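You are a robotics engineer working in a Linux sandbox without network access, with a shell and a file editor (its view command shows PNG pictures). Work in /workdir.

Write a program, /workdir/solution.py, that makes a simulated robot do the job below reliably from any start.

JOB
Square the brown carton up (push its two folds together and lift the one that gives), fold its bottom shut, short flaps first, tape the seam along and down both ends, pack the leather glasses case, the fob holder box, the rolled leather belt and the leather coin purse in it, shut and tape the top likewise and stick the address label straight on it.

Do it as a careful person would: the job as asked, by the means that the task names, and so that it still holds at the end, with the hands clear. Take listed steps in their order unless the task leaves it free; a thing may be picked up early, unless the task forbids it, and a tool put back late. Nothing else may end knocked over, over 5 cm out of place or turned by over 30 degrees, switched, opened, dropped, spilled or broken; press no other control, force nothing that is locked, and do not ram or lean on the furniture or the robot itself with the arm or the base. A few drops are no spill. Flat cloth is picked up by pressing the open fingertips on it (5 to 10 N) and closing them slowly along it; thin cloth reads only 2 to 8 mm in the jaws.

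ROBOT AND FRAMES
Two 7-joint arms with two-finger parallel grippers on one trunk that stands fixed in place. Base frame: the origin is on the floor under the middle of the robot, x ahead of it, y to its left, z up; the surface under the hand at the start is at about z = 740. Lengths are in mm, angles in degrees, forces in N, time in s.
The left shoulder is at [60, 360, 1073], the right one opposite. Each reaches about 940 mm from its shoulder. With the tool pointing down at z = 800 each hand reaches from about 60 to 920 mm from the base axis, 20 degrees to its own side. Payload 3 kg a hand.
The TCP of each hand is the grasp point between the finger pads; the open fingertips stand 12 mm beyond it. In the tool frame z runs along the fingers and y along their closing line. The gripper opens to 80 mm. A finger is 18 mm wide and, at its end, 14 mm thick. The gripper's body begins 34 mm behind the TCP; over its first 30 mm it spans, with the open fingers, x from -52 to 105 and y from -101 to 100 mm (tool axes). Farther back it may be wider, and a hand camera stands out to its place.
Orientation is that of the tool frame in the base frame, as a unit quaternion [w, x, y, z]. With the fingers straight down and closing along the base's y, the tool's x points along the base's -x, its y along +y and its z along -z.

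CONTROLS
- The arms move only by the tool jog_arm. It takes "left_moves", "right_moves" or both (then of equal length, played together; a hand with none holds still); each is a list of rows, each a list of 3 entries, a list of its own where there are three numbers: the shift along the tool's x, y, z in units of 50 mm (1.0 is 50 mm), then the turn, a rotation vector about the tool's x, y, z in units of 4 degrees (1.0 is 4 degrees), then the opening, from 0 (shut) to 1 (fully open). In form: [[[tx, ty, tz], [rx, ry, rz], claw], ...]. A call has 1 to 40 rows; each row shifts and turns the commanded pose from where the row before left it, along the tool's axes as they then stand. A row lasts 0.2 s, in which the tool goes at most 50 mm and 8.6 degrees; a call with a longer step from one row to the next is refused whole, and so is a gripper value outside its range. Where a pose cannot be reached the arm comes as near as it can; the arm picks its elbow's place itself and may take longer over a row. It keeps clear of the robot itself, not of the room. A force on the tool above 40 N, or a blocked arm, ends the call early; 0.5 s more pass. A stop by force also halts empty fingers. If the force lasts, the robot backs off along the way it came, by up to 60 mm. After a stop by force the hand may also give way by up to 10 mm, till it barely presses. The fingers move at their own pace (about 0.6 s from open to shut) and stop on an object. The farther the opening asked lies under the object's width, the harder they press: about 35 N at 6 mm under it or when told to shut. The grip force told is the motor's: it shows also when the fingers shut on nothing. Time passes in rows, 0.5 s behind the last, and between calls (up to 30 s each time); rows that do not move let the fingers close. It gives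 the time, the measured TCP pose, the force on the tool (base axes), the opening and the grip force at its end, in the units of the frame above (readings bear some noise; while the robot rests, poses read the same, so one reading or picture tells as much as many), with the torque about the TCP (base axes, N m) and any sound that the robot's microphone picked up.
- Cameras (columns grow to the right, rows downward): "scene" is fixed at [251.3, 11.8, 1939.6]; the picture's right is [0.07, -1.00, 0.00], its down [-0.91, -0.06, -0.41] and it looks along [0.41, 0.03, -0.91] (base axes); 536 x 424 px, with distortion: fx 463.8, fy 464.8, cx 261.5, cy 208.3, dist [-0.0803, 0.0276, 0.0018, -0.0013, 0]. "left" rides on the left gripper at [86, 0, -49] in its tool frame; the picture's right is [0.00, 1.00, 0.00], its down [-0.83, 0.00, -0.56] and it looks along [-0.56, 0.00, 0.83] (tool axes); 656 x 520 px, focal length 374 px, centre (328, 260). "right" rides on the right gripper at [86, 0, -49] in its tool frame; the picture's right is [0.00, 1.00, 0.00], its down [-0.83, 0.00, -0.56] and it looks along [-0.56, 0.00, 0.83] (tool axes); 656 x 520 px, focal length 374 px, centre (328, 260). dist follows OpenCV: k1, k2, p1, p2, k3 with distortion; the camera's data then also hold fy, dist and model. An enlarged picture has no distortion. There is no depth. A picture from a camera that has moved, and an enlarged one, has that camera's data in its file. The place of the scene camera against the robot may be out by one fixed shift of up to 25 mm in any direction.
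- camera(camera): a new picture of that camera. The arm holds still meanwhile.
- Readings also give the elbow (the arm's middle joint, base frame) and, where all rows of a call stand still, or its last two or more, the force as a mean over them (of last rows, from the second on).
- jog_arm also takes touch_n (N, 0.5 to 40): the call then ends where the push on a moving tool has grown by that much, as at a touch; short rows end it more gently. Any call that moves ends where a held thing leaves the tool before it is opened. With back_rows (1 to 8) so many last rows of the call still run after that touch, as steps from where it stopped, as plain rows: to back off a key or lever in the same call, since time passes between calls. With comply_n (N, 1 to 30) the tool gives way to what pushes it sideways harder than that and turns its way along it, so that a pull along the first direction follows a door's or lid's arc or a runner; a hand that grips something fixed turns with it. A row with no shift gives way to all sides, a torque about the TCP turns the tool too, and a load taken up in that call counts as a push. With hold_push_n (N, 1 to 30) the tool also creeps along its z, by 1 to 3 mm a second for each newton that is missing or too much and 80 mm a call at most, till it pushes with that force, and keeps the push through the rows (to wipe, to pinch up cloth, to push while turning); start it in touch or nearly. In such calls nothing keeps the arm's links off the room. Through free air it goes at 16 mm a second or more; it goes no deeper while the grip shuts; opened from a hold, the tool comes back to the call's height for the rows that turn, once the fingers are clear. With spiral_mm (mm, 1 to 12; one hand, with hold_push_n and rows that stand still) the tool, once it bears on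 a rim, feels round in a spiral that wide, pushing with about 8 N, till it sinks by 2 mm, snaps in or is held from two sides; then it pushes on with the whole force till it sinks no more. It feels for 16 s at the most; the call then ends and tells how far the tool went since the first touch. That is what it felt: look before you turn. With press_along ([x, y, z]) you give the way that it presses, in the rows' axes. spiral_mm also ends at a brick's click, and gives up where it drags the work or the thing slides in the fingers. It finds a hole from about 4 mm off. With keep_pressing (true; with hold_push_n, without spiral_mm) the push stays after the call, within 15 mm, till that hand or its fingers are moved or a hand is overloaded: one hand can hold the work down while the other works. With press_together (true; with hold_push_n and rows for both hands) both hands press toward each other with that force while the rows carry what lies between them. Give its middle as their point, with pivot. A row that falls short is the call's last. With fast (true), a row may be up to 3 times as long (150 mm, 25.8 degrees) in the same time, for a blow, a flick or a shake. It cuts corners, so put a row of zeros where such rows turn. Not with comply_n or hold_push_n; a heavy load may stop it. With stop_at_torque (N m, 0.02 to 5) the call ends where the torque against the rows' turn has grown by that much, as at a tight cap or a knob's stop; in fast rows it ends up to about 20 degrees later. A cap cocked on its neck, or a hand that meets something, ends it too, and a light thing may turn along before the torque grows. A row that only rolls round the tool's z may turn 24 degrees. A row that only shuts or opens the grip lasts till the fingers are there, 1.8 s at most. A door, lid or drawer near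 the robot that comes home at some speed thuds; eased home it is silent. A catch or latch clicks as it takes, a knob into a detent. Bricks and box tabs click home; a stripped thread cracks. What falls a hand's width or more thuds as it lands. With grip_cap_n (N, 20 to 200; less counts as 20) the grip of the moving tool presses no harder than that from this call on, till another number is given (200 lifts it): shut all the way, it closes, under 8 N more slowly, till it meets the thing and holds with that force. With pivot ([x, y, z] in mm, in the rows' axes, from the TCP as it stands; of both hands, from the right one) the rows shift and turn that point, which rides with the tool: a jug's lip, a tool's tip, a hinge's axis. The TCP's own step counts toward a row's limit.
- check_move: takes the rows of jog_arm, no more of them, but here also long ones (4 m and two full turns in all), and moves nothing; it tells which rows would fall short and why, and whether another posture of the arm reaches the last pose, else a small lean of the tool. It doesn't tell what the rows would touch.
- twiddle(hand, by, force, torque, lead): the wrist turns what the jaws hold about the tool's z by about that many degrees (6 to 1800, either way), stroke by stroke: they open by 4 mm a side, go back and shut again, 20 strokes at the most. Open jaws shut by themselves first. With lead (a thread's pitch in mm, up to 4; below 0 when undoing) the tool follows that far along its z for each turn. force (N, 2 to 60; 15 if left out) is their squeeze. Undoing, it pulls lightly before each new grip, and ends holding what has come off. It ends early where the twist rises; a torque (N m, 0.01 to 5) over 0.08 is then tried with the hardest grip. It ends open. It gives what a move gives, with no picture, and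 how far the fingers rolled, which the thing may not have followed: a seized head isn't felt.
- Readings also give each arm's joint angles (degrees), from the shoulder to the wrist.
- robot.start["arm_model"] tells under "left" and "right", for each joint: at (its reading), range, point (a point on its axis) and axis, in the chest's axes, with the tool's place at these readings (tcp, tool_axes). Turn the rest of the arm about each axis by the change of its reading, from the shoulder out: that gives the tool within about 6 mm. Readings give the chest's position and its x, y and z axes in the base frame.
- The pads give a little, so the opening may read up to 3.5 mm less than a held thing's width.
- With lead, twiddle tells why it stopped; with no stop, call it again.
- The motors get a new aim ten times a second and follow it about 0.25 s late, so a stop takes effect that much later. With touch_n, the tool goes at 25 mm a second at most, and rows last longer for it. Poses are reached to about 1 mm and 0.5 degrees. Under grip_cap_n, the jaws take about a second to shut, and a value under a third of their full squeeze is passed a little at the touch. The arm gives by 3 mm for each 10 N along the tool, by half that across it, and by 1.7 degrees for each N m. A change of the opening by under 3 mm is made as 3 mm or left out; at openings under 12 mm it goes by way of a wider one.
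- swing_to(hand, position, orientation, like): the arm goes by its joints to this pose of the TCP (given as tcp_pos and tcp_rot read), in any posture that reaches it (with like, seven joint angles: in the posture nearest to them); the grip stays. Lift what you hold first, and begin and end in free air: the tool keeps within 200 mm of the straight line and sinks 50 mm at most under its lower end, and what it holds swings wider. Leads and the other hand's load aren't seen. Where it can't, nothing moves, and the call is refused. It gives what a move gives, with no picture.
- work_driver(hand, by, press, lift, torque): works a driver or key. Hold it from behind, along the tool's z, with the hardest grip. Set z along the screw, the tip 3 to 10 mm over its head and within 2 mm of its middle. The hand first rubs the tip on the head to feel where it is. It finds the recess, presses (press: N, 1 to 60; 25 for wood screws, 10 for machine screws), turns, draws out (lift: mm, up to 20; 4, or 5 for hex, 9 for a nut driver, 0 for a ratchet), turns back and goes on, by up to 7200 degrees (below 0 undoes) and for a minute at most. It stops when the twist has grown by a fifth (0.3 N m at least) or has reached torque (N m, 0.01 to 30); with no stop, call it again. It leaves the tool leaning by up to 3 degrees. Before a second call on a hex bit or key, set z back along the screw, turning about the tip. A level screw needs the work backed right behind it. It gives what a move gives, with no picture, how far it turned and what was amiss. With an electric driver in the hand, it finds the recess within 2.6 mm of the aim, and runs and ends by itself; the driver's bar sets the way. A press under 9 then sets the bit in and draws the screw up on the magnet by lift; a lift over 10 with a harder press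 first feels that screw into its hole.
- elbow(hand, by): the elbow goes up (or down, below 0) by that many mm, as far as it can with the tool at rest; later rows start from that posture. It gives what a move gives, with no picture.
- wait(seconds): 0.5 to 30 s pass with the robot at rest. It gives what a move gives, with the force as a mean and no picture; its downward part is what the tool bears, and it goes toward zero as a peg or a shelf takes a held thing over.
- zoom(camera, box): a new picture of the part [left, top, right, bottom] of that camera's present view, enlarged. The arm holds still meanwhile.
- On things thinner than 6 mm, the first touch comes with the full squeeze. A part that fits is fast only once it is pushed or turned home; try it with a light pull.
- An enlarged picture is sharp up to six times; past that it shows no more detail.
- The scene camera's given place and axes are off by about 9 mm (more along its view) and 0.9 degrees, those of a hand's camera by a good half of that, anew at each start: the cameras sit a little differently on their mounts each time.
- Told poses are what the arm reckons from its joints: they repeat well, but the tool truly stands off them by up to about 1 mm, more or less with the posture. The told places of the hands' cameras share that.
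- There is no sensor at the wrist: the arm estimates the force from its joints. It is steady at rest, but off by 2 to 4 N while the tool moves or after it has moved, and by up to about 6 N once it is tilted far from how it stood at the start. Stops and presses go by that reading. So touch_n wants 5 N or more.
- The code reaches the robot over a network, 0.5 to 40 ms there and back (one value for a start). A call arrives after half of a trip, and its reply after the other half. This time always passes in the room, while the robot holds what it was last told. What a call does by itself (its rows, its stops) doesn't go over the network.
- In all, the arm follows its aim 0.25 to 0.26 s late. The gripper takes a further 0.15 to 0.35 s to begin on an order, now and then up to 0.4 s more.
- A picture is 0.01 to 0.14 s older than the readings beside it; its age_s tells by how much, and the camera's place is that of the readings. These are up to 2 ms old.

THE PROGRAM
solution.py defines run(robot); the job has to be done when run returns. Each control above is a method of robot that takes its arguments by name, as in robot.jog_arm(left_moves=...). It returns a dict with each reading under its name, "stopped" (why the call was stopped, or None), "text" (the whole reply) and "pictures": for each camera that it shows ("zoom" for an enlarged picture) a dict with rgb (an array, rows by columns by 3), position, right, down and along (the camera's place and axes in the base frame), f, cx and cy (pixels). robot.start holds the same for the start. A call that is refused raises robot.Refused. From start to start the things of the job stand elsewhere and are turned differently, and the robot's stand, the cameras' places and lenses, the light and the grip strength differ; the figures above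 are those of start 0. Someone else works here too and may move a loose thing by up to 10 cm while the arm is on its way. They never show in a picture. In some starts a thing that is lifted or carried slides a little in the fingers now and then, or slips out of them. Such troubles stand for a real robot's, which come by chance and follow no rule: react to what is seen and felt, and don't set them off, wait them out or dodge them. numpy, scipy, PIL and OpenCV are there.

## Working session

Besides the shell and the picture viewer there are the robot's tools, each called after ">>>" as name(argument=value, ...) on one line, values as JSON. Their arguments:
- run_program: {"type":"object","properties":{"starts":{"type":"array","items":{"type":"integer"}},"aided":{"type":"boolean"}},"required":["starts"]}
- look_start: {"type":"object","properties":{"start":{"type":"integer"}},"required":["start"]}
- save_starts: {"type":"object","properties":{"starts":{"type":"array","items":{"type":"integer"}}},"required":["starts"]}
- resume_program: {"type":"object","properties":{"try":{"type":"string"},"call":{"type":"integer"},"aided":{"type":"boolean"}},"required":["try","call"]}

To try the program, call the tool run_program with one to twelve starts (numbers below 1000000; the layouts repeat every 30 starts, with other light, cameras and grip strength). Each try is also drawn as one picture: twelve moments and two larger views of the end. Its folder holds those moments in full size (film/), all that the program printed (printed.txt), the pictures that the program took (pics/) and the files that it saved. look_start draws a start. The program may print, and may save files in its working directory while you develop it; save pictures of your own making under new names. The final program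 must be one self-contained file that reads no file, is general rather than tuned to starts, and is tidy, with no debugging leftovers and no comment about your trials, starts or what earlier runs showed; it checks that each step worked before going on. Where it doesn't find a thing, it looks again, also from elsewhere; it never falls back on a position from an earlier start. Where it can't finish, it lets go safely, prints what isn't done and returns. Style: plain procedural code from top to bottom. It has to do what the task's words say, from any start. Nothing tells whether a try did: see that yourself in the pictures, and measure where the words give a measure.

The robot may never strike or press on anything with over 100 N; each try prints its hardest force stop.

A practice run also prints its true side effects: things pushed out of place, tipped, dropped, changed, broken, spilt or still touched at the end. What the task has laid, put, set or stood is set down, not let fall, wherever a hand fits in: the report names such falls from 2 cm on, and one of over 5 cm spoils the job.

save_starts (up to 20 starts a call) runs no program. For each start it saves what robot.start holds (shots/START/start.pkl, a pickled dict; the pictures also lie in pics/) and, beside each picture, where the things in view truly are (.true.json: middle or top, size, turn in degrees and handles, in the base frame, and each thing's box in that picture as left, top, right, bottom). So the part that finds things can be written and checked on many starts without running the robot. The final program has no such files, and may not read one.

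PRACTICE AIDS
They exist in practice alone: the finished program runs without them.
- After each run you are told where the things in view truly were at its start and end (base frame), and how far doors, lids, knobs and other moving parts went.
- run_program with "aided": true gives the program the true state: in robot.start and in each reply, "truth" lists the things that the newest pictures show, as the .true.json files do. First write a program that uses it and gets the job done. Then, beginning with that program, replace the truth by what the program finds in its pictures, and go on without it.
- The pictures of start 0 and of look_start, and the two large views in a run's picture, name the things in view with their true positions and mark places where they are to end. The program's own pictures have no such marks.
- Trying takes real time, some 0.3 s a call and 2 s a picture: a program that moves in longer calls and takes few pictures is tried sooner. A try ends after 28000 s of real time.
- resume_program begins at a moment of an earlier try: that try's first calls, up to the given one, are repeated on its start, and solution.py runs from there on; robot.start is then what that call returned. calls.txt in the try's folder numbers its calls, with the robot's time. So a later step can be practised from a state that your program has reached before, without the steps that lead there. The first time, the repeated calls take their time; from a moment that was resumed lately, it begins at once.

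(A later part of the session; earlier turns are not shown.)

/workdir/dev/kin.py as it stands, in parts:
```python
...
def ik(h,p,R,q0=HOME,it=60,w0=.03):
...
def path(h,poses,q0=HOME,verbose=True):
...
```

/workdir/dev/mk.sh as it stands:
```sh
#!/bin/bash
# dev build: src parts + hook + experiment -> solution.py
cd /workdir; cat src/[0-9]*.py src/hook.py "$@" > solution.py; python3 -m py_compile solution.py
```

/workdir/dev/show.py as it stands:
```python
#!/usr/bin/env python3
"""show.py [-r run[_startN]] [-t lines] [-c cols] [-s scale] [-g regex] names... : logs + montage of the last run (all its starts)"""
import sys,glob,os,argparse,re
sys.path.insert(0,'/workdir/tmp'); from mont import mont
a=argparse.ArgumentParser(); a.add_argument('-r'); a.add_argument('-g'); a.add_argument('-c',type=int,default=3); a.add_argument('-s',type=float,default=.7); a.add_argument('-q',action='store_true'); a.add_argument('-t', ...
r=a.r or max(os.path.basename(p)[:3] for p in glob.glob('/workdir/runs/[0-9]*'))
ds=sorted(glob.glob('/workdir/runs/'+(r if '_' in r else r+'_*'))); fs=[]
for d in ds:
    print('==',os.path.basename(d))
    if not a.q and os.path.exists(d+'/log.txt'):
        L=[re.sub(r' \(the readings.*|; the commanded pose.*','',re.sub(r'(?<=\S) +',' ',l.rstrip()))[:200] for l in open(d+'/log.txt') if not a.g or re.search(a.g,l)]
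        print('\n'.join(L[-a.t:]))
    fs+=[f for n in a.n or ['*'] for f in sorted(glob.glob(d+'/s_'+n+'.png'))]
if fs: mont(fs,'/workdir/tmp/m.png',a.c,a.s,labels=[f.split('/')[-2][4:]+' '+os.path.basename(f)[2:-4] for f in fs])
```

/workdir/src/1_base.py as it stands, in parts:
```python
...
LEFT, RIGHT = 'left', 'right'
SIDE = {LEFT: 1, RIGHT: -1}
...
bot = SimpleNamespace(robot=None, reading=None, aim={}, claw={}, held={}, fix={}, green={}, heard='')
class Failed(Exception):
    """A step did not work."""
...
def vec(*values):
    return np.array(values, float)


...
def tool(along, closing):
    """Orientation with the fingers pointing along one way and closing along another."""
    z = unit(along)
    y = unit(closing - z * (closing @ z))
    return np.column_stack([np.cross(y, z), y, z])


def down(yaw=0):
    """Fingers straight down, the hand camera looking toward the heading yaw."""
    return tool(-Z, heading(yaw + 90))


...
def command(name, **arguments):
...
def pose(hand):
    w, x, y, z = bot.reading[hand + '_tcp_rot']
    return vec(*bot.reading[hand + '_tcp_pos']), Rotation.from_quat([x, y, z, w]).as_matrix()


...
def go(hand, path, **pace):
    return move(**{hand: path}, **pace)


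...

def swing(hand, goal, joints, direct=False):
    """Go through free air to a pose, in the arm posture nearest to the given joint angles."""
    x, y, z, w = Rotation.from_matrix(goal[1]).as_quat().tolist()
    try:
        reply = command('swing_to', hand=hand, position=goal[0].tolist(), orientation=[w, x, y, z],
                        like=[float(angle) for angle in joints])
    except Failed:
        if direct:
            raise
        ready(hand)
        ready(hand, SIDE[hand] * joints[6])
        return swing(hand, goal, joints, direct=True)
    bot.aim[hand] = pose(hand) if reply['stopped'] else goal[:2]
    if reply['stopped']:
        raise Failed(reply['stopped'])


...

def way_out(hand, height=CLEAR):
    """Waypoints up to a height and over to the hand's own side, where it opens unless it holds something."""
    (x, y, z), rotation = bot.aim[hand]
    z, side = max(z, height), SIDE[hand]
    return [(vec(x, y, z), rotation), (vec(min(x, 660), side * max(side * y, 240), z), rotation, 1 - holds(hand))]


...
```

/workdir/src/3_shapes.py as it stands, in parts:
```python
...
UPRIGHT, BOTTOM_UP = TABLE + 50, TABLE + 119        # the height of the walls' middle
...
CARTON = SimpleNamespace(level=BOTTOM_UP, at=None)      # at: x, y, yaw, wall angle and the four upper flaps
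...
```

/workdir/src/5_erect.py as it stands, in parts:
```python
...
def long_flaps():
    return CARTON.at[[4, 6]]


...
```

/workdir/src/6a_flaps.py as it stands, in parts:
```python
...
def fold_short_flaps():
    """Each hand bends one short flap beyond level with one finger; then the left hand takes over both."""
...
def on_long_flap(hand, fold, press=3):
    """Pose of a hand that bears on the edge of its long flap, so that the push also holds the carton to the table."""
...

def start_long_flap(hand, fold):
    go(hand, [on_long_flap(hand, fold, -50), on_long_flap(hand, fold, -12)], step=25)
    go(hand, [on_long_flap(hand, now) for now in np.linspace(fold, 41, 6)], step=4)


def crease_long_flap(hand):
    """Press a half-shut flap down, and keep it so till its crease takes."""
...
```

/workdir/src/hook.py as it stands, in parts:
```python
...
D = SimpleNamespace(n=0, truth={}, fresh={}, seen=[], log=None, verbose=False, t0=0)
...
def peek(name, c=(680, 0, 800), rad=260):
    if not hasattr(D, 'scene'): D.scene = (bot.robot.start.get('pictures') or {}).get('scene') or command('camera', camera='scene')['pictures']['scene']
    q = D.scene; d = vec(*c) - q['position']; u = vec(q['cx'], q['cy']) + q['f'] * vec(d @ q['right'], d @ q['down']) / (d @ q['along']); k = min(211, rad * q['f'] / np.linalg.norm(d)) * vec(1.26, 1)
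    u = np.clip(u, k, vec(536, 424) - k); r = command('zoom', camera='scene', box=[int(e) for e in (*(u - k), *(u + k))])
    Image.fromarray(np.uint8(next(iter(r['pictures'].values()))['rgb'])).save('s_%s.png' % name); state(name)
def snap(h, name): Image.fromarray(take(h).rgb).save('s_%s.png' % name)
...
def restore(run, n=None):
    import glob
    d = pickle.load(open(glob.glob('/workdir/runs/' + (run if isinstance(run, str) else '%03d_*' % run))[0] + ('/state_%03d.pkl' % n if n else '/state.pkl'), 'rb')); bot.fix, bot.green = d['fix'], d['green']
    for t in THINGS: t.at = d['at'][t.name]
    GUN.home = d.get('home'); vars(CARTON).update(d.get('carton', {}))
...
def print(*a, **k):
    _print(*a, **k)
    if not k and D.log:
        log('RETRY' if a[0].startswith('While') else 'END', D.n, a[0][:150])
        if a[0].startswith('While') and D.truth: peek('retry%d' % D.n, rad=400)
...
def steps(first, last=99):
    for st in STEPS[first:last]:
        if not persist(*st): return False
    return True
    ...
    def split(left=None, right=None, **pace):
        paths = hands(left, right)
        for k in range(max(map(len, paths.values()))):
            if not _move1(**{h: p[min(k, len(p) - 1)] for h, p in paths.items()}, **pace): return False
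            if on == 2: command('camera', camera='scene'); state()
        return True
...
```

```bash
cd /workdir && sed -n 100,132p runs/107_start1/calls.txt | cut -c1-130; ls runs/107_start1/state_*; cat dev/steps.sh
cat > dev/x3.py <<'E'
def main():
    restore('107_start1', 103); CARTON.level = BOTTOM_UP
    fold_short_flaps(); peek('1', c=(648,-35,920), rad=130)
    D.verbose=True
    fold=long_flaps()[0]
    go(RIGHT, [on_long_flap(RIGHT, fold, -50), on_long_flap(RIGHT, fold, -12)], step=25); peek('2', c=(648,-35,920), rad=130)
    for now in np.linspace(fold, 41, 6)[:3]:
        go(RIGHT, on_long_flap(RIGHT, now), step=4); peek('3%02d'%now, c=(648,-35,920), rad=130); snap(RIGHT,'4%02d'%now)
E
dev/mk.sh dev/x3.py
```

```text
100 214.0 s swing_to
101 216.0 s swing_to
102 216.0 s camera
103 216.1 s camera
104 219.0 s jog_arm
105 221.5 s jog_arm
106 222.8 s jog_arm
107 227.3 s jog_arm
108 229.7 s jog_arm
109 231.8 s jog_arm
110 233.2 s jog_arm
111 235.7 s jog_arm
112 239.2 s jog_arm
113 241.2 s jog_arm
114 243.1 s jog_arm
115 247.5 s jog_arm
116 249.4 s jog_arm
117 251.1 s jog_arm
118 255.0 s jog_arm
119 285.6 s wait
120 287.5 s jog_arm
121 291.8 s jog_arm
122 295.4 s jog_arm
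123 299.3 s jog_arm
124 329.9 s wait
125 333.4 s jog_arm
126 335.9 s jog_arm
127 338.9 s swing_to
128 341.1 s swing_to
129 341.1 s camera
130 341.2 s camera
131 341.9 s zoom
132 344.0 s jog_arm
runs/107_start1/state_028.pkl
runs/107_start1/state_033.pkl
runs/107_start1/state_043.pkl
runs/107_start1/state_061.pkl
runs/107_start1/state_075.pkl
runs/107_start1/state_091.pkl
runs/107_start1/state_103.pkl
runs/107_start1/state_130.pkl
runs/107_start1/state_138.pkl
runs/107_start1/state_150.pkl
runs/107_start1/state_177.pkl
runs/107_start1/state_219.pkl
runs/107_start1/state_227.pkl
runs/107_start1/state_246.pkl
runs/107_start1/state_256.pkl
runs/107_start1/state_272.pkl
runs/107_start1/state_288.pkl
runs/107_start1/state_304.pkl
runs/107_start1/state_320.pkl
runs/107_start1/state_325.pkl
runs/107_start1/state_334.pkl
runs/107_start1/state_361.pkl
runs/107_start1/state_406.pkl
runs/107_start1/state_448.pkl
runs/107_start1/state_456.pkl
runs/107_start1/state_471.pkl
runs/107_start1/state_493.pkl
runs/107_start1/state_496.pkl
python3 /workdir/dev/show.py -t ${1:-130} nothing | sed -E 's/ (bbf|fbf|lbf|rbf)=(89|90)//g; s/ t90//; s/fold_long_flaps/flf/' | awk '/##/{printf " |%s\n", substr($0,index($0,"##")+3); next}{printf "%s ", $0}' | cut -c1-${2:-170}
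```

>>> resume_program(try="107_start1", call=103, aided=true)

```text
start 1: the program ran to its end; ended at 249 s after 23 calls; force stops 1, the hardest at 40 N; side effects: carton left bottom is still touched; carton back bottom is still touched; carton right bottom is still touched; carton front bottom is still touched; picture: runs/108_start1/film.png
truly, at the start (base frame, mm): brown carton middle [688.0, 81.0, 742.0], turned -68.0 degrees; leather glasses case middle [832.0, 339.0, 761.0], turned -87.0 degrees; brown carton inside top [649.0, 65.0, 813.0], turned -68.0 degrees; fob holder box middle [738.0, 329.0, 763.0], turned -80.0 degrees; rolled leather belt middle [638.0, 369.0, 760.0], turned 126.0 degrees; leather coin purse middle [651.0, 270.0, 757.0], turned 4.0 degrees; address label middle [783.0, -413.0, 815.0], turned -104.0 degrees; brown carton back bottom flap middle [662.0, -80.0, 751.0], turned to 0.0 degrees (shut 90.0, open 0.0); brown carton right bottom flap middle [676.0, -107.0, 744.0], turned to -0.0 degrees (shut 90.0, open 0.0); brown carton front bottom flap middle [610.0, 50.0, 742.0], turned to 0.0 degrees (shut 90.0, open 0.0); red tape gun middle [732.0, -253.0, 769.0], turned 2.0 degrees; brown carton back wall middle [739.0, -50.0, 751.0], turned to 178.0 degrees (shut 90.0, open 0.0); brown carton left bottom flap middle [603.0, 79.0, 748.0], turned to 0.0 degrees (shut 90.0, open 0.0); order board middle [738.0, 329.0, 743.0], turned -84.0 degrees; brown carton left wall middle [677.0, 109.0, 748.0], turned to 2.0 degrees (shut 90.0, open 0.0); brown carton back top flap middle [817.0, -19.0, 751.0], turned to 0.0 degrees (shut 90.0, open 0.0)
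truly, at the end (base frame, mm): brown carton middle [652.0, 36.0, 859.0], turned 176.0 degrees; leather glasses case middle [832.0, 339.0, 761.0], turned -87.0 degrees; fob holder box middle [738.0, 329.0, 763.0], turned -80.0 degrees; rolled leather belt middle [638.0, 369.0, 760.0], turned 126.0 degrees; leather coin purse middle [651.0, 270.0, 757.0], turned 4.0 degrees; brown carton front bottom flap middle [653.0, 39.0, 943.0], turned to -4.9 degrees (shut 90.0, open 0.0); brown carton left bottom flap middle [712.0, -38.0, 896.0], turned to 101.1 degrees (shut 90.0, open 0.0); brown carton back bottom flap middle [638.0, -97.0, 942.0], turned to 15.2 degrees (shut 90.0, open 0.0); brown carton right bottom flap middle [578.0, -32.0, 895.0], turned to 103.5 degrees (shut 90.0, open 0.0); brown carton back wall middle [637.0, -106.0, 859.0], turned to 92.6 degrees (shut 90.0, open 0.0); brown carton left wall middle [746.0, -42.0, 859.0], turned to 87.4 degrees (shut 90.0, open 0.0); brown carton front top flap middle [652.0, 36.0, 775.0], turned to 1.1 degrees (shut 90.0, open 0.0); brown carton back top flap middle [637.0, -106.0, 775.0], turned to 0.1 degrees (shut 90.0, open 0.0); brown carton left top flap middle [746.0, -42.0, 779.0], turned to 0.0 degrees (shut 90.0, open 0.0); red tape gun middle [732.0, -253.0, 769.0], turned 2.0 degrees; order board middle [738.0, 329.0, 743.0], turned -84.0 degrees
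truly, parts that move: brown carton back bottom flap turns from 90 (shut) to 0 (open) degrees: 0 at the start, -7.3 to 15.2 on the way, 15.2 at the end; brown carton right bottom flap turns from 90 (shut) to 0 (open) degrees: -0 at the start, -0 to 116.7 on the way, 103.5 at the end; brown carton front bottom flap turns from 90 (shut) to 0 (open) degrees: 0 at the start, -5.2 to 0.3 on the way, -4.9 at the end; brown carton back wall turns from 90 (shut) to 0 (open) degrees: 178 at the start, 45 to 178 on the way, 92.6 at the end; brown carton left bottom flap turns from 90 (shut) to 0 (open) degrees: 0 at the start, 0 to 118.8 on the way, 101.1 at the end; brown carton left wall turns from 90 (shut) to 0 (open) degrees: 2 at the start, 2 to 135 on the way, 87.4 at the end; brown carton back top flap turns from 90 (shut) to 0 (open) degrees: 0 at the start, -0.1 to 0.5 on the way, 0.1 at the end; brown carton left top flap turns from 90 (shut) to 0 (open) degrees: 0 at the start, 0 to 0 on the way, 0 at the end
```

```bash
cd /workdir && python3 dev/show.py -c 4 -s 0.6
```

```text
== 108_start1
4 fold_short_flaps:976 l (532 -36 905) e(1 -1 4) F(1 0 6) o80
4 fold_short_flaps:976 r (765 -39 906) e(2 -1 5) F(-1 1 7) o80
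6 fold_short_flaps:979 r (767 -68 919) e(1 0 6) F(-3 -1 6) o80
9 fold_short_flaps:982 l (646 -7 908) e(-0 -1 5) F(-2 -1 10) o80
  ## 12 1 @652,36,859 y176.0 t90 bw=92 fbf=-5 lbf=101 rbf=103
13 main:1670 r (691 -114 998) e(1 -0 1) F(-1 0 2) o0
  ## 14 2 @652,36,859 y176.0 t90 bw=92 fbf=-4 lbf=101 rbf=103
15 main:1672 r (691 -107 993) e(1 -1 9) F(-4 -1 14) o0
  ## 16 305 @652,36,859 y176.0 t90 bbf=2 bw=92 fbf=-4 lbf=101 rbf=103
18 main:1672 r (692 -100 992) e(2 -2 9) F(-0 -1 14) o0
  ## 19 312 @652,36,859 y176.0 t90 bbf=8 bw=92 fbf=-4 lbf=101 rbf=103
21 main:1672 r (692 -91 991) e(2 -2 9) F(-2 -2 16) o0
  ## 22 319 @652,36,859 y176.0 t90 bbf=15 bw=92 fbf=-4 lbf=101 rbf=103
real s 49 robot s 249 calls 23
```

View /workdir/tmp/m.png

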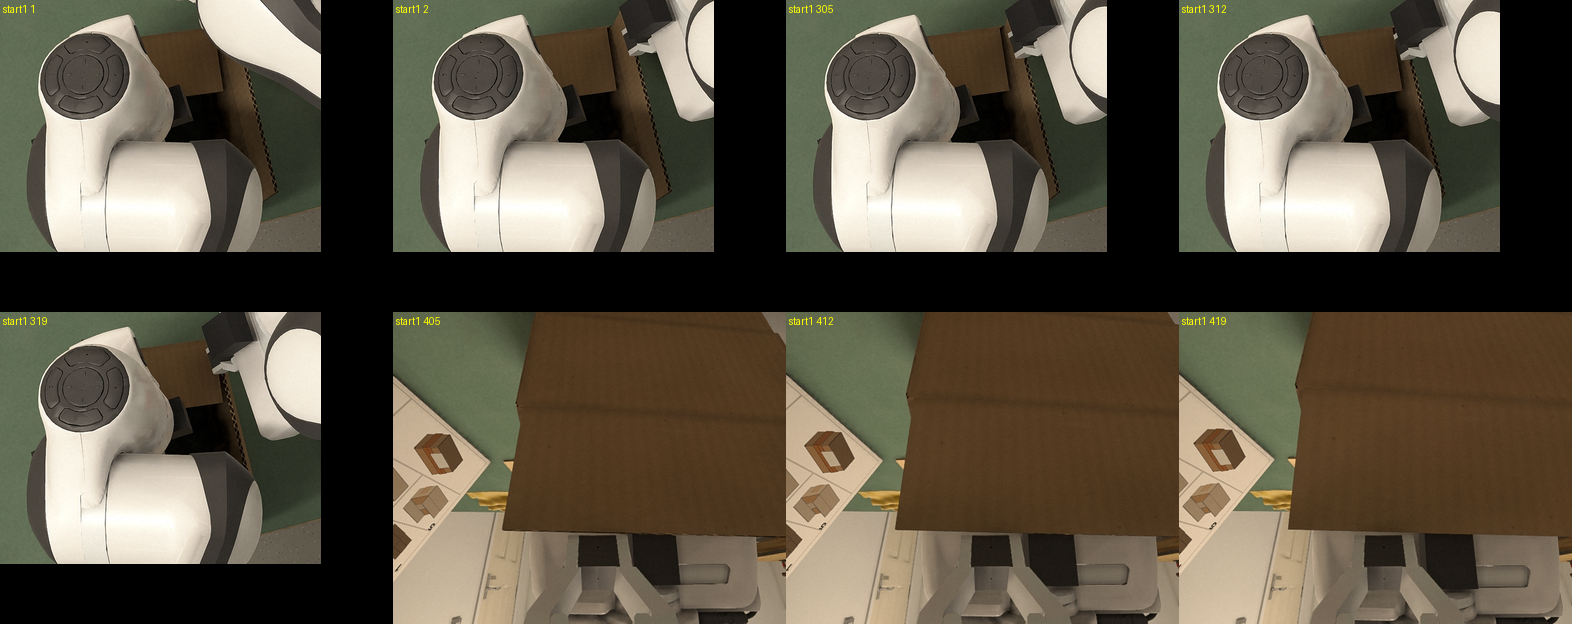

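```bash
cd /workdir && for d in runs/105_* runs/107_*; do echo -n "$(basename $d) "; grep -B3 -m1 'fold_short_flaps' $d/log.txt | grep standing | tail -1 | sed -E 's/ +/ /g; s/see [0-9]+ standing//' ; awk '/STAGE.*coin purse/{f=1} f&&/standing/{l=$0} f&&/fold_short/{print "            " l; exit}' $d/log.txt | sed -E 's/ +/ /g; s/see [0-9]+ standing/       top/; s/ [a-z]b=[0-9]+//g'; done; grep -h 'start_long_flap' runs/105_*/log.txt runs/107_*/log.txt | awk '{print $3,$7,$8,$9}' | sort | uniq -c
```

```text
105_start11   [648 -35 0 91 3 2 0 0] q1.4 err [-0. 0.1] yaw 0.4 ang 91
        top [650 -35 0 92 -3 0 -4 0] q1.6 err [-0.3 0.4] yaw 0.4 ang 87 bt=-4 ft=-5
105_start13   [651 -38 0 91 5 1 -1 0] q1.4 err [ 1.6 -2.8] yaw 0.4 ang 91
        top [653 -38 0 93 -4 0 -7 0] q1.6 err [ 0.8 -1.9] yaw -0.4 ang 87 bt=-5 ft=-5
105_start4   [649 -36 0 91 3 1 0 0] q1.5 err [ 0.6 -1.2] yaw 0.2 ang 91
        top [651 -35 -1 93 -3 0 -7 0] q1.6 err [ 0.6 -1. ] yaw 0.4 ang 87 bt=-5 ft=-6
105_start8   [649 -35 0 91 3 1 0 0] q1.5 err [ 2.2 -1. ] yaw 0.1 ang 90
        top [655 -33 -1 93 -5 -1 -6 0] q1.6 err [1.7 0.4] yaw 0.2 ang 87 bt=-5 ft=-5
107_start0   [647 -35 0 89 2 1 1 0] q1.5 err [0.6 0.3] yaw 0.5 ang 90
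        top [650 -34 0 93 -4 -1 -6 0] q1.7 err [0. 0.1] yaw -0.0 ang 87 bt=-4 ft=-6
107_start1   [647 -36 1 90 5 -1 2 0] q1.3 err [-2. -0.2] yaw 1.0 ang 90
        top [652 -36 0 90 -5 -2 -7 0] q1.6 err [ 0.2 -1.5] yaw 0.1 ang 90 bt=-5 ft=-5
107_start2   [650 -37 0 92 3 1 -1 0] q1.4 err [-0.4 -2.2] yaw -0.1 ang 92
        top [648 -37 1 92 -3 -1 -6 0] q1.6 err [-0.6 -1.6] yaw 0.6 ang 87 bt=-4 ft=-5
107_start3   [647 -38 0 88 4 1 0 -1] q1.4 err [ 0.9 -3. ] yaw 0.4 ang 88
        top [649 -39 1 93 -4 -1 -7 0] q1.6 err [ 0.9 -2.6] yaw 0.6 ang 87 bt=-5 ft=-5
107_start5   [649 -36 0 91 3 1 0 0] q1.5 err [ 0.9 -0.6] yaw 0.3 ang 91
        top [651 -34 0 93 -5 -1 -6 0] q1.7 err [0.9 0.3] yaw 0.1 ang 87 bt=-5 ft=-5
107_start6   [649 -35 0 90 3 0 1 0] q1.5 err [-0.6 -0.5] yaw 0.4 ang 90
        top [647 -34 0 93 -5 -1 -6 0] q1.6 err [-0.5 -0.2] yaw -0.4 ang 87 bt=-5 ft=-4
107_start7   [646 -36 0 89 3 0 1 0] q1.4 err [ 1.4 -0.6] yaw 0.4 ang 90
        top [654 -35 0 93 -4 -2 -6 0] q1.6 err [1.9 0.2] yaw -0.1 ang 87 bt=-5 ft=-5
107_start9   [648 -35 1 90 2 1 0 0] q1.5 err [0.7 0.2] yaw 0.5 ang 90
        top [651 -33 0 93 -4 0 -6 0] q1.6 err [0.4 0.9] yaw 0.3 ang 87 bt=-4 ft=-5
      4 l e(-1 -0 3)
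      1 l e(-1 -1 2)
      1 l e(-1 0 3)
      1 l e(-1 1 2)
      2 l e(-1 1 3)
      1 l e(-2 -0 2)
      1 l e(-2 0 3)
      1 l e(0 -0 5)
      1 r e(-0 1 2)
      1 r e(1 -0 2)
      2 r e(1 -0 3)
      1 r e(1 -0 7)
      1 r e(1 -1 7)
      1 r e(1 1 2)
      1 r e(1 2 5)
      1 r e(2 -0 5)
      2 r e(2 -0 6)
      1 r e(2 -1 2)
      1 r e(2 -1 3)
      1 r e(2 0 5)
      2 r e(2 0 6)
      1 r e(2 1 5)
      1 r e(3 -0 7)
      1 r e(3 -1 6)
```

```bash
cd /workdir && python3 - <<'E'
p='src/6a_flaps.py'; s=open(p).read()
s=s.replace('''def start_long_flap(hand, fold):
    go(hand, [on_long_flap(hand, fold, -50), on_long_flap(hand, fold, -12)], step=25)
    go(hand, [on_long_flap(hand, now) for now in np.linspace(fold, 41, 6)], step=4)
''','''def start_long_flap(hand, fold):
    """Come down on a flap's edge, rather outside than inside it, and fold it half way."""
    folds = np.linspace(fold - 3, 41, 6)
    go(hand, [on_long_flap(hand, folds[0], -50), on_long_flap(hand, folds[0], -12)], step=25)
    go(hand, [on_long_flap(hand, now) for now in folds], step=4)
''')
open(p,'w').write(s)
p='src/1_base.py'; s=open(p).read()
a=s.index('def swing('); b=s.index('def way_out')
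s=s[:a]+'''def swings(hand, goal, joints):
    """Go through free air to a pose, in the posture nearest to some joint angles. Tells whether a way was found."""
    x, y, z, w = Rotation.from_matrix(goal[1]).as_quat().tolist()
    try:
        reply = command('swing_to', hand=hand, position=goal[0].tolist(), orientation=[w, x, y, z],
                        like=[float(angle) for angle in joints])
    except Failed:
        return False
    bot.aim[hand] = pose(hand) if reply['stopped'] else goal[:2]
    if reply['stopped']:
        raise Failed(reply['stopped'])
    return True


def ready(hand, yaw=0):
    """Swing a hand to its own side, fingers down, in the plain elbow-up posture."""
    side = SIDE[hand]
    goal, joints = (vec(480, side * 420, 1050), down(yaw)), [0, -10, 0, 135, 0, 55, side * yaw]
    for shift in 0 * Z, 50 * Z, 80 * X:
        if swings(hand, goal, joints):
            return
        place, rotation = bot.aim[hand]
        with suppress(Failed):
            go(hand, (place + shift, tool(-Z, np.cross(-Z, rotation[:, 0]) + rotation[:, 1])))
    raise Failed('the arm found no way back to its side')


def swing(hand, goal, joints):
    """Swing a hand to a pose, if need be by way of its own side."""
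    for yaw in 0, SIDE[hand] * joints[6], None:
        if swings(hand, goal, joints):
            return
        if yaw is not None:
            ready(hand, yaw)
    raise Failed('the arm found no way to a pose')


'''+s[b:]
open(p,'w').write(s)
E
cat > dev/x3.py <<'E'
def main():
    y = D.truth.get('brown carton'); n = int(open('/workdir/tmp/arg').read().split()[1]); restore(open('/workdir/tmp/arg').read().split()[0], n)
    steps(12); joints(); peek('4end',rad=150)
E
echo 107_start0 384 > tmp/arg; dev/mk.sh dev/x3.py
```

```text
(no output)
```

>>> resume_program(try="107_start0", call=384, aided=true)

```text
start 0: the program ran to its end; ended at 1070 s after 39 calls; force stops 0; side effects: none; picture: runs/109_start0/film.png
truly, at the start (base frame, mm): leather glasses case middle [831.0, 333.0, 761.0], turned -95.0 degrees; brown carton inside top [676.0, 53.0, 813.0], turned -82.0 degrees; fob holder box middle [736.0, 336.0, 763.0], turned -88.0 degrees; rolled leather belt middle [642.0, 389.0, 760.0], turned 118.0 degrees; leather coin purse middle [642.0, 289.0, 757.0], turned -4.0 degrees; address label middle [746.0, -430.0, 815.0], turned -55.0 degrees; brown carton back bottom flap middle [653.0, -91.0, 751.0], turned to 0.0 degrees (shut 90.0, open 0.0); brown carton back wall middle [736.0, -80.0, 751.0], turned to 178.0 degrees (shut 90.0, open 0.0); red tape gun middle [732.0, -251.0, 769.0], turned 1.0 degrees; brown carton front bottom flap middle [634.0, 47.0, 742.0], turned to 0.0 degrees (shut 90.0, open 0.0); brown carton left bottom flap middle [634.0, 78.0, 748.0], turned to 0.0 degrees (shut 90.0, open 0.0); brown carton back top flap middle [819.0, -68.0, 751.0], turned to 0.0 degrees (shut 90.0, open 0.0); brown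 carton left wall middle [713.0, 89.0, 748.0], turned to 2.0 degrees (shut 90.0, open 0.0)
truly, at the end (base frame, mm): brown carton middle [644.0, 36.0, 790.0], turned -1.0 degrees; address label middle [657.0, -9.0, 840.0], turned -90.0 degrees; brown carton back top flap middle [649.0, -72.0, 838.0], turned to 90.2 degrees (shut 90.0, open 0.0); brown carton front top flap middle [644.0, 0.0, 838.0], turned to 90.3 degrees (shut 90.0, open 0.0); brown carton left top flap middle [580.0, -34.0, 834.0], turned to 89.9 degrees (shut 90.0, open 0.0); brown carton right top flap middle [713.0, -38.0, 834.0], turned to 89.9 degrees (shut 90.0, open 0.0); brown carton back wall middle [649.0, -108.0, 790.0], turned to 92.7 degrees (shut 90.0, open 0.0); brown carton left wall middle [545.0, -35.0, 790.0], turned to 87.3 degrees (shut 90.0, open 0.0); brown carton right wall middle [748.0, -37.0, 790.0], turned to 87.3 degrees (shut 90.0, open 0.0); red tape gun middle [734.0, -251.0, 769.0], turned 1.0 degrees
truly, parts that move: brown carton back bottom flap turns from 90 (shut) to 0 (open) degrees: 0 at the start, -6.9 to 90.3 on the way, 90 at the end; brown carton back wall turns from 90 (shut) to 0 (open) degrees: 178 at the start, 45 to 178 on the way, 92.7 at the end; brown carton front bottom flap turns from 90 (shut) to 0 (open) degrees: 0 at the start, -6 to 90.3 on the way, 90 at the end; brown carton left bottom flap turns from 90 (shut) to 0 (open) degrees: 0 at the start, 0 to 119.2 on the way, 89.7 at the end; brown carton back top flap turns from 90 (shut) to 0 (open) degrees: 0 at the start, -114.2 to 90.3 on the way, 90.2 at the end; brown carton left wall turns from 90 (shut) to 0 (open) degrees: 2 at the start, 2 to 135 on the way, 87.3 at the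 end; brown carton left top flap turns from 90 (shut) to 0 (open) degrees: 0 at the start, -0.1 to 107.4 on the way, 89.9 at the end; brown carton front top flap turns from 90 (shut) to 0 (open) degrees: 0 at the start, -115.3 to 90.3 on the way, 90.3 at the end
```

```bash
cd /workdir && python3 dev/show.py -c 4 -s 0.6; echo 107_start6 373 > tmp/arg
```

```text
== 109_start0
  see 4 address label [ 746.2 -429.2 34.6] q1.8 err [ 0.2 0.8 -0.4]
  see 7 address label [ 746.8 -430.2 34.6] q1.7 err [ 0.8 -0.2 -0.4]
  see 9 address label [ 746.5 -430.4 34.6] q1.7 err [ 0.5 -0.4 -0.4]
11 peel_label:1378 r (711 -451 842) e(3 3 4) F(5 6 9) o1
12 peel_label:1379 r (711 -451 842) e(3 3 4) F(4 6 9) o1
  see 15 address label [ 736. -306. 57.8] q0.0 err [ 65. 177. 22.8]
STAGE 15 peel the label True
21 stick_label:1405 l (692 -7 854) e(1 0 7) F(-0 4 16) o28
25 stick_label:1411 l (666 -7 854) e(-1 -0 6) F(-3 4 16) o28
26 stick_label:1411 l (643 -6 854) e(-1 -0 6) F(-3 4 15) o28
27 stick_label:1411 l (620 -6 854) e(-1 -0 6) F(-4 4 16) o29
28 stick_label:1411 l (596 -6 854) e(-1 0 6) F(-7 6 19) o28
30 withdraw:258 l (595 240 1059) e(-2 0 -1) F(1 1 1) o80
  see 34 standing [646 -36 0 93 85 90 90 90] q1.7 err [-0.1 0.4] yaw 0.6 ang 87 bb=90 bt=90 fb=90 ft=90 lt=89 rt=89
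  see 37 address label [657.8 -7.4 -0.1] q1.9 err [ 0.8 1.6 -0.1]
STAGE 37 stick the label on True
  q [ 11 42 33 68 -15 83 42] [ 22 6 1 105 0 70 -42]
  ## 39 4end @644,36,790 y-1.0 t90 btf=90 bw=92 ftf=90 ltf=89 rtf=89
real s 127 robot s 1070 calls 39
```

>>> resume_program(try="107_start6", call=373, aided=true)

```text
start 6: the program ran to its end; ended at 1048 s after 43 calls; force stops 0; side effects: none; picture: runs/110_start6/film.png
truly, at the start (base frame, mm): brown carton middle [710.0, 84.0, 742.0], turned -113.0 degrees; leather glasses case middle [835.0, 342.0, 761.0], turned -94.0 degrees; brown carton inside top [671.0, 100.0, 813.0], turned -113.0 degrees; fob holder box middle [740.0, 345.0, 763.0], turned -87.0 degrees; rolled leather belt middle [646.0, 397.0, 760.0], turned 119.0 degrees; leather coin purse middle [647.0, 297.0, 757.0], turned -3.0 degrees; address label middle [788.0, -418.0, 815.0], turned -120.0 degrees; brown carton right bottom flap middle [570.0, -42.0, 744.0], turned to -0.0 degrees (shut 90.0, open 0.0); brown carton back bottom flap middle [578.0, -13.0, 751.0], turned to 0.0 degrees (shut 90.0, open 0.0); brown carton back wall middle [656.0, -45.0, 751.0], turned to 178.0 degrees (shut 90.0, open 0.0); order board middle [740.0, 345.0, 743.0], turned -91.0 degrees; brown carton left bottom flap middle [648.0, 142.0, 748.0], turned to 0.0 degrees (shut 90.0, open 0.0); brown carton back top flap middle [733.0, -78.0, 751.0], turned to 0.0 degrees (shut 90.0, open 0.0); brown carton front bottom flap middle [632.0, 116.0, 742.0], turned to 0.0 degrees (shut 90.0, open 0.0); brown carton left wall middle [721.0, 111.0, 748.0], turned to 2.0 degrees (shut 90.0, open 0.0); red tape gun middle [728.0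, -249.0, 769.0], turned -1.0 degrees
truly, at the end (base frame, mm): brown carton middle [644.0, 36.0, 790.0], turned 0.0 degrees; address label middle [643.0, -6.0, 840.0], turned -90.0 degrees; brown carton front top flap middle [644.0, 0.0, 838.0], turned to 90.3 degrees (shut 90.0, open 0.0); brown carton back top flap middle [650.0, -72.0, 838.0], turned to 90.2 degrees (shut 90.0, open 0.0); brown carton left top flap middle [580.0, -34.0, 834.0], turned to 89.9 degrees (shut 90.0, open 0.0); brown carton right top flap middle [713.0, -38.0, 834.0], turned to 89.9 degrees (shut 90.0, open 0.0); brown carton back wall middle [650.0, -108.0, 790.0], turned to 92.7 degrees (shut 90.0, open 0.0); brown carton left wall middle [545.0, -36.0, 790.0], turned to 87.3 degrees (shut 90.0, open 0.0); brown carton right wall middle [749.0, -37.0, 790.0], turned to 87.3 degrees (shut 90.0, open 0.0); red tape gun middle [730.0, -248.0, 769.0], turned 0.0 degrees; carton leaflet middle [1045.0, 20.0, 873.0], turned -87.0 degrees
truly, parts that move: brown carton right bottom flap turns from 90 (shut) to 0 (open) degrees: -0 at the start, -0 to 115.9 on the way, 89.7 at the end; brown carton back bottom flap turns from 90 (shut) to 0 (open) degrees: 0 at the start, -6.9 to 90.3 on the way, 90 at the end; brown carton back wall turns from 90 (shut) to 0 (open) degrees: 178 at the start, 45 to 178 on the way, 92.7 at the end; brown carton left bottom flap turns from 90 (shut) to 0 (open) degrees: 0 at the start, 0 to 114.1 on the way, 89.7 at the end; brown carton back top flap turns from 90 (shut) to 0 (open) degrees: 0 at the start, -112.9 to 90.3 on the way, 90.2 at the end; brown carton front bottom flap turns from 90 (shut) to 0 (open) degrees: 0 at the start, -5.1 to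 90.3 on the way, 90 at the end; brown carton left wall turns from 90 (shut) to 0 (open) degrees: 2 at the start, 2 to 135 on the way, 87.3 at the end; brown carton left top flap turns from 90 (shut) to 0 (open) degrees: 0 at the start, -0.1 to 107.4 on the way, 89.9 at the end
```

```bash
cd /workdir && python3 dev/show.py -c 4 -s 0.6; grep -h -A1 'left the tool' runs/*/log.txt | grep FAIL | cut -c1-150; grep -l 'left the tool' runs/*/log.txt
```

```text
== 110_start6
  see 4 address label [ 786.7 -418.3 -29.5] q1.7 err [-1.3 -0.3 0.5]
  see 7 address label [ 787.4 -419. -29.3] q1.6 err [-0.6 -1. 0.7]
  see 9 address label [ 787.4 -418.9 -29.4] q1.6 err [-0.6 -0.9 0.6]
  see 15 address label [ 784.5 -558.6 -45.7] q0.2 err [ 84.5 -190.6 -16.7]
STAGE 15 peel the label True
  ! 16 swings:217 swing_to was refused: it found no way there; nothing moved
  ! 18 swings:217 swing_to was refused: it found no way there; nothing moved
25 stick_label:1405 l (689 -9 854) e(1 0 7) F(-1 2 11) o28
29 stick_label:1411 l (663 -8 854) e(-0 0 6) F(-2 3 12) o28
30 stick_label:1411 l (639 -8 854) e(-1 0 6) F(-3 3 15) o29
31 stick_label:1411 l (616 -8 854) e(-1 -0 6) F(-2 4 14) o28
32 stick_label:1411 l (593 -8 854) e(-1 -0 6) F(-3 5 15) o29
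  see 38 standing [646 -37 0 93 84 86 90 90] q1.6 err [-1.2 -0.1] yaw -0.3 ang 87 bb=90 bt=90 fb=90 ft=90 lt=89 rt=89
  see 41 address label [642.1 -5.7 0.2] q1.7 err [-0.9 0.3 0.2]
STAGE 41 stick the label on True
  q [ 13 41 30 69 -13 82 40] [ 20 5 3 106 0 69 -42]
  ## 43 4end @644,36,790 y0.0 t90 btf=90 bw=92 ftf=90 ltf=89 rtf=89
real s 169 robot s 1048 calls 43
  FAIL pick_gun:912 [  20   31  -10  123    9    1 -178] [ 693.9 -267.8  844.6] F [-0.8 -0.1  1.4]
FAILED stopped in row 5 (right hand): the held thing left the tool; the commanded pose is now the measured one
  FAIL lay_tape:988 [  -3   23    4   94   69   72 -122] [ 742.1 -190.  1122.2] F [ 0.2  1.8 -1.7]
  FAIL cross_over:1233 [ -9  50  17  71 -14  61 -93] [813.7 328.1 895.1] F [1.  0.9 2.9]
  FAIL pick_gun:1095 [  22   22  -12  129   13    4 -184] [ 671.5 -274.3  888.6] F [ 0.7 -0.1  1.3]
  FAIL cross_over:1233 [-11  20   7 122  -4  38 -46] [632.8 399.  880.6] F [-1.  -1.4  0.7]
  FAIL cross_over:1233 [  3  19   5 117  -2  44   6] [649.1 282.7 916.8] F [-0.6 -1.6 -0.1]
  FAIL pick_gun:1094 [  25   28  -16  133  -14   -5 -150] [ 641.3 -257.7  828.3] F [ 0.8 -0.4  1.7]
  FAIL pick_item:1270 [ -7  59  14  65 -14  57 -85] [826.  335.3 823.7] F [-0.4  0.3 -0.1]
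  FAIL cross_over:1233 [   6   28   14   98   -8   54 -133] [692.6 153.8 945.8] F [-0.7 -1.2  0.4]
  FAIL cross_over:1233 [   4   36   39   96  -25   58 -130] [607.  -35.5 944.5] F [-0.5 -1.1 -1.3]
runs/025_start27/log.txt
runs/098_start0/log.txt
runs/100_start2/log.txt
runs/107_start0/log.txt
runs/107_start1/log.txt
runs/107_start2/log.txt
runs/107_start5/log.txt
runs/107_start7/log.txt
```

```bash
cd /workdir; sed -n '/^def swings/,/^def way_out/p' src/1_base.py | head -50; for d in 107_start0 107_start2 107_start5 107_start7 107_start1; do echo == $d; grep -A14 'left the tool' runs/$d/log.txt | grep -E 'FAIL|see|STAGE' | sed -E 's/ +/ /g' | cut -c1-130 | head -12; done
```

```text
def swings(hand, goal, joints):
    """Go through free air to a pose, in the posture nearest to some joint angles. Tells whether a way was found."""
    x, y, z, w = Rotation.from_matrix(goal[1]).as_quat().tolist()
    try:
        reply = command('swing_to', hand=hand, position=goal[0].tolist(), orientation=[w, x, y, z],
                        like=[float(angle) for angle in joints])
    except Failed:
        return False
    bot.aim[hand] = pose(hand) if reply['stopped'] else goal[:2]
    if reply['stopped']:
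        raise Failed(reply['stopped'])
    return True


def ready(hand, yaw=0):
    """Swing a hand to its own side, fingers down, in the plain elbow-up posture."""
    side = SIDE[hand]
    goal, joints = (vec(480, side * 420, 1050), down(yaw)), [0, -10, 0, 135, 0, 55, side * yaw]
    for shift in 0 * Z, 50 * Z, 80 * X:
        if swings(hand, goal, joints):
            return
        place, rotation = bot.aim[hand]
        with suppress(Failed):
            go(hand, (place + shift, tool(-Z, np.cross(-Z, rotation[:, 0]) + rotation[:, 1])))
    raise Failed('the arm found no way back to its side')


def swing(hand, goal, joints):
    """Swing a hand to a pose, if need be by way of its own side."""
    for yaw in 0, SIDE[hand] * joints[6], None:
        if swings(hand, goal, joints):
            return
        if yaw is not None:
            ready(hand, yaw)
    raise Failed('the arm found no way to a pose')


def way_out(hand, height=CLEAR):
== 107_start0
 FAIL cross_over:1233 [ -9 50 17 71 -14 61 -93] [813.7 328.1 895.1] F [1. 0.9 2.9]
 see 227 standing [648 -33 0 93 -60 1 -58 0] q1.7 err [0.7 1.5] yaw -0.3 ang 87 bb=90 bt=-57 fb=90 ft=-57
 see 231 glasses case [809.1 -32.3 -50. ] q0.0 err [ -22.9 -366.3 45. ]
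 see 231 glasses case [809.1 -32.3 -50. ] q0.0 err [ -22.9 -366.3 45. ]
 see 233 glasses case [831.8 335.7 85.1] q1.8 err [-0.2 1.7 0.1]
 see 235 glasses case [831.8 333.9 85.2] q1.8 err [-0.2 -0.1 0.2]
 see 237 glasses case [831.8 334.2 85.3] q1.7 err [-0.2 0.2 0.3]
 see 245 glasses case [640.4 -34.3 -1. ] q1.6 err [-1.6 0.7 0. ]
STAGE 245 pack the glasses case True
 see 249 fob holder box [736.5 337.5 -88.2] q1.5 err [ 0.5 1.5 -0.2]
 see 251 fob holder box [735. 336.6 -87.7] q1.8 err [-1. 0.6 0.3]
 see 253 fob holder box [735. 336.6 -87.8] q1.8 err [-1. 0.6 0.2]
== 107_start2
 FAIL cross_over:1233 [-11 20 7 122 -4 38 -46] [632.8 399. 880.6] F [-1. -1.4 0.7]
 see 282 standing [648 -35 1 93 -60 0 -57 0] q1.6 err [-0.6 1.3] yaw 0.7 ang 87 bb=90 bt=-56 fb=90 ft=-57
 see 286 belt [563.4 22.3 0. ] q0.0 err [ -71.6 -373.7 0. ]
 see 286 belt [563.4 -10.7 0. ] q0.0 err [ -71.6 -406.7 0. ]
 see 288 belt [632.7 395.7 0. ] q1.6 err [-2.3 -0.3 0. ]
 see 290 belt [632.6 397.4 0. ] q1.6 err [-2.4 1.4 0. ]
 see 292 belt [633. 397.2 0. ] q1.4 err [-2. 1.2 0. ]
 see 300 belt [688.1 -38.3 0. ] q1.3 err [-2.9 -0.3 -0. ]
STAGE 300 pack the belt True
 see 304 coin purse [635.6 297.7 -2.7] q1.1 err [-1.4 -0.3 0.3]
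 see 306 coin purse [634.5 299. -3.2] q1.1 err [-2.5 1. -0.2]
 see 308 coin purse [635.3 298.7 -3.5] q1.4 err [-1.7 0.7 -0.5]
== 107_start5
 FAIL pick_gun:1094 [ 25 28 -16 133 -14 -5 -150] [ 641.3 -257.7 828.3] F [ 0.8 -0.4 1.7]
 see 163 tape gun [ 681.4 -251.1 -5.2] q1.8 err [-0.6 -0.1 -0.2]
 see 165 tape gun [ 681.3 -251. -5.3] q1.8 err [-0.7 -0. -0.3]
 see 167 tape gun [ 681.5 -250.9 -5.2] q1.8 err [-0.5 0.1 -0.2]
 see 183 standing [648 -34 -4 87 56 90 54 90] q1.7 err [-0.5 -0. ] yaw 0.2 ang 87 bb=52 fb=52 lb=88 rb=88
 see 188 tape gun [ 706.4 -243.1 -3.3] q1.8 err [-0.6 -0.1 -0.3]
 see 190 tape gun [ 706.6 -242.7 -3.6] q1.8 err [-0.4 0.3 -0.6]
 see 192 tape gun [ 706.9 -243.2 -3.4] q1.8 err [-0.1 -0.2 -0.4]
 FAIL pick_item:1270 [ -7 59 14 65 -14 57 -85] [826. 335.3 823.7] F [-0.4 0.3 -0.1]
 see 283 standing [650 -34 0 93 -59 1 -59 0] q1.7 err [0.5 0.6] yaw 0.1 ang 87 bb=90 bt=-57 fb=90 ft=-57
 see 287 glasses case [779.8 -2.4 -78.3] q0.0 err [ -46.2 -337.4 14.7]
 see 287 glasses case [779.8 -2.4 -78.3] q0.0 err [ -46.2 -337.4 14.7]
== 107_start7
 FAIL cross_over:1233 [ 4 36 39 96 -25 58 -130] [607. -35.5 944.5] F [-0.5 -1.1 -1.3]
 see 243 standing [655 -35 0 93 -58 -1 -57 -1] q1.7 err [ 1.9 -0. ] yaw 0.0 ang 87 bt=-57 fb=90 ft=-57 lb=89
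 see 247 fob holder box [598.4 -28.4 2. ] q1.8 err [ 1.4 -0.4 -0. ]
STAGE 247 pack the fob holder box True
 see 251 belt [636.4 363.7 0. ] q1.7 err [ 0.4 -1.3 -0. ]
 see 253 belt [636.4 365.4 0. ] q1.6 err [ 0.4 0.4 -0. ]
 see 255 belt [634.7 366.7 0. ] q1.3 err [-1.3 1.7 -0. ]
 see 263 belt [695.6 -36. 0. ] q1.4 err [-0.4 -1. 0. ]
STAGE 263 pack the belt True
 see 267 coin purse [648.2 264.8 1.5] q1.4 err [ 2.2 -0.2 -0.5]
 see 269 coin purse [647.3 265.9 2.1] q1.6 err [1.3 0.9 0.1]
 see 271 coin purse [646.4 266. 2.5] q1.7 err [0.4 1. 0.5]
== 107_start1
 FAIL pick_gun:1095 [ 22 22 -12 129 13 4 -184] [ 671.5 -274.3 888.6] F [ 0.7 -0.1 1.3]
 see 386 tape gun [ 693.4 -293. 15.7] q1.8 err [ 0.4 -1. 0.7]
 see 388 tape gun [ 692.1 -292.6 15.1] q1.8 err [-0.9 -0.6 0.1]
 see 390 tape gun [ 692. -293.5 15.2] q1.8 err [-1. -1.5 0.2]
 see 406 standing [650 -37 -1 90 43 90 42 90] q1.7 err [ 0.1 -0.3] yaw 0.2 ang 90 bb=90 bt=41 fb=90 ft=42 lb=89 lt=86 rt=86
 see 411 tape gun [ 733. -254.9 2.6] q1.8 err [ 0. -0.9 0.6]
 see 413 tape gun [ 731.8 -254.3 2.8] q1.8 err [-1.2 -0.3 0.8]
 see 415 tape gun [ 731.4 -254.3 2.6] q1.8 err [-1.6 -0.3 0.6]
```

```bash
cd /workdir && grep STAGE runs/107_start9/log.txt | head -8; grep -A8 'RETRY 297' runs/107_start5/log.txt | sed -E 's/ +/ /g' | cut -c1-150; cat > tmp/k.py <<'E'
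exec(open('/workdir/dev/paper.py').read())
import kin
for x in 770,790,810:
  for y0,y1 in ((85,-180),(-95,-180),(0,0)):
    P=[(vec(830,335,825),down(y0)),(vec(x,175,825),down(y0)),(vec(x,170,885),down((y0+y1)/2)),(vec(x,170,945),down(y1)),(vec(641,-35,945),down(y1))]
    if y0==85: continue
    q,_=kin.ik('left',*P[0],[0,40,0,90,0,55,y0]); o=kin.path('left',P,q,False); print(x,y0,[(int(e),int(m)) for _,e,m in o],int(o[3][0][3]))
E
python3 tmp/k.py
```

```text
STAGE 28 look over the table True
STAGE 71 open the carton and stand it on end True
STAGE 99 square the carton up True
STAGE 126 fold the bottom shut True
STAGE 176 tape the bottom True
STAGE 205 turn the carton over True
STAGE 221 pack the glasses case True
STAGE 237 pack the fob holder box True
RETRY 297 While trying to pack the glasses case: stopped in row 15 (left hand): the held thing left the tool; the commanded pose is now the measured o
 ## 298 retry297 @645,37,790 y0.0 t90 fbf=90 ftf=-57 lbf=89 lw=87 rbf=89 rw=87
 see 307 standing [649 -34 0 93 -59 1 -59 0] q1.7 err [0.3 0.8] yaw 0.1 ang 87 bb=90 bt=-57 fb=90 ft=-57
 see 311 glasses case [779.6 -2.2 -78.3] q0.0 err [ 85.6 -205.2 70.7]
 see 311 glasses case [779.6 -2.2 -78.3] q0.0 err [ 85.6 -205.2 70.7]
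 see 313 glasses case [694. 204.5 29.7] q1.7 err [-0. 1.5 -1.3]
 see 313 glasses case [695.9 201.8 29.7] q1.7 err [ 1.9 -1.2 -1.3]
 see 315 glasses case [693.9 202.7 31. ] q1.7 err [-0.1 -0.3 -0. ]
 see 317 glasses case [694.3 202.5 31.3] q1.2 err [ 0.3 -0.5 0.3]
770 -95 [(0, 36), (0, 43), (0, 50), (0, 49), (0, 55)] 76
770 0 [(0, 36), (0, 43), (0, 51), (0, 50), (0, 55)] 77
790 -95 [(0, 36), (0, 40), (0, 44), (0, 41), (0, 48)] 68
790 0 [(0, 36), (0, 40), (0, 44), (0, 42), (0, 49)] 69
810 -95 [(0, 36), (0, 35), (0, 34), (0, 32), (0, 42)] 59
810 0 [(0, 36), (0, 35), (0, 34), (0, 32), (0, 42)] 59
```

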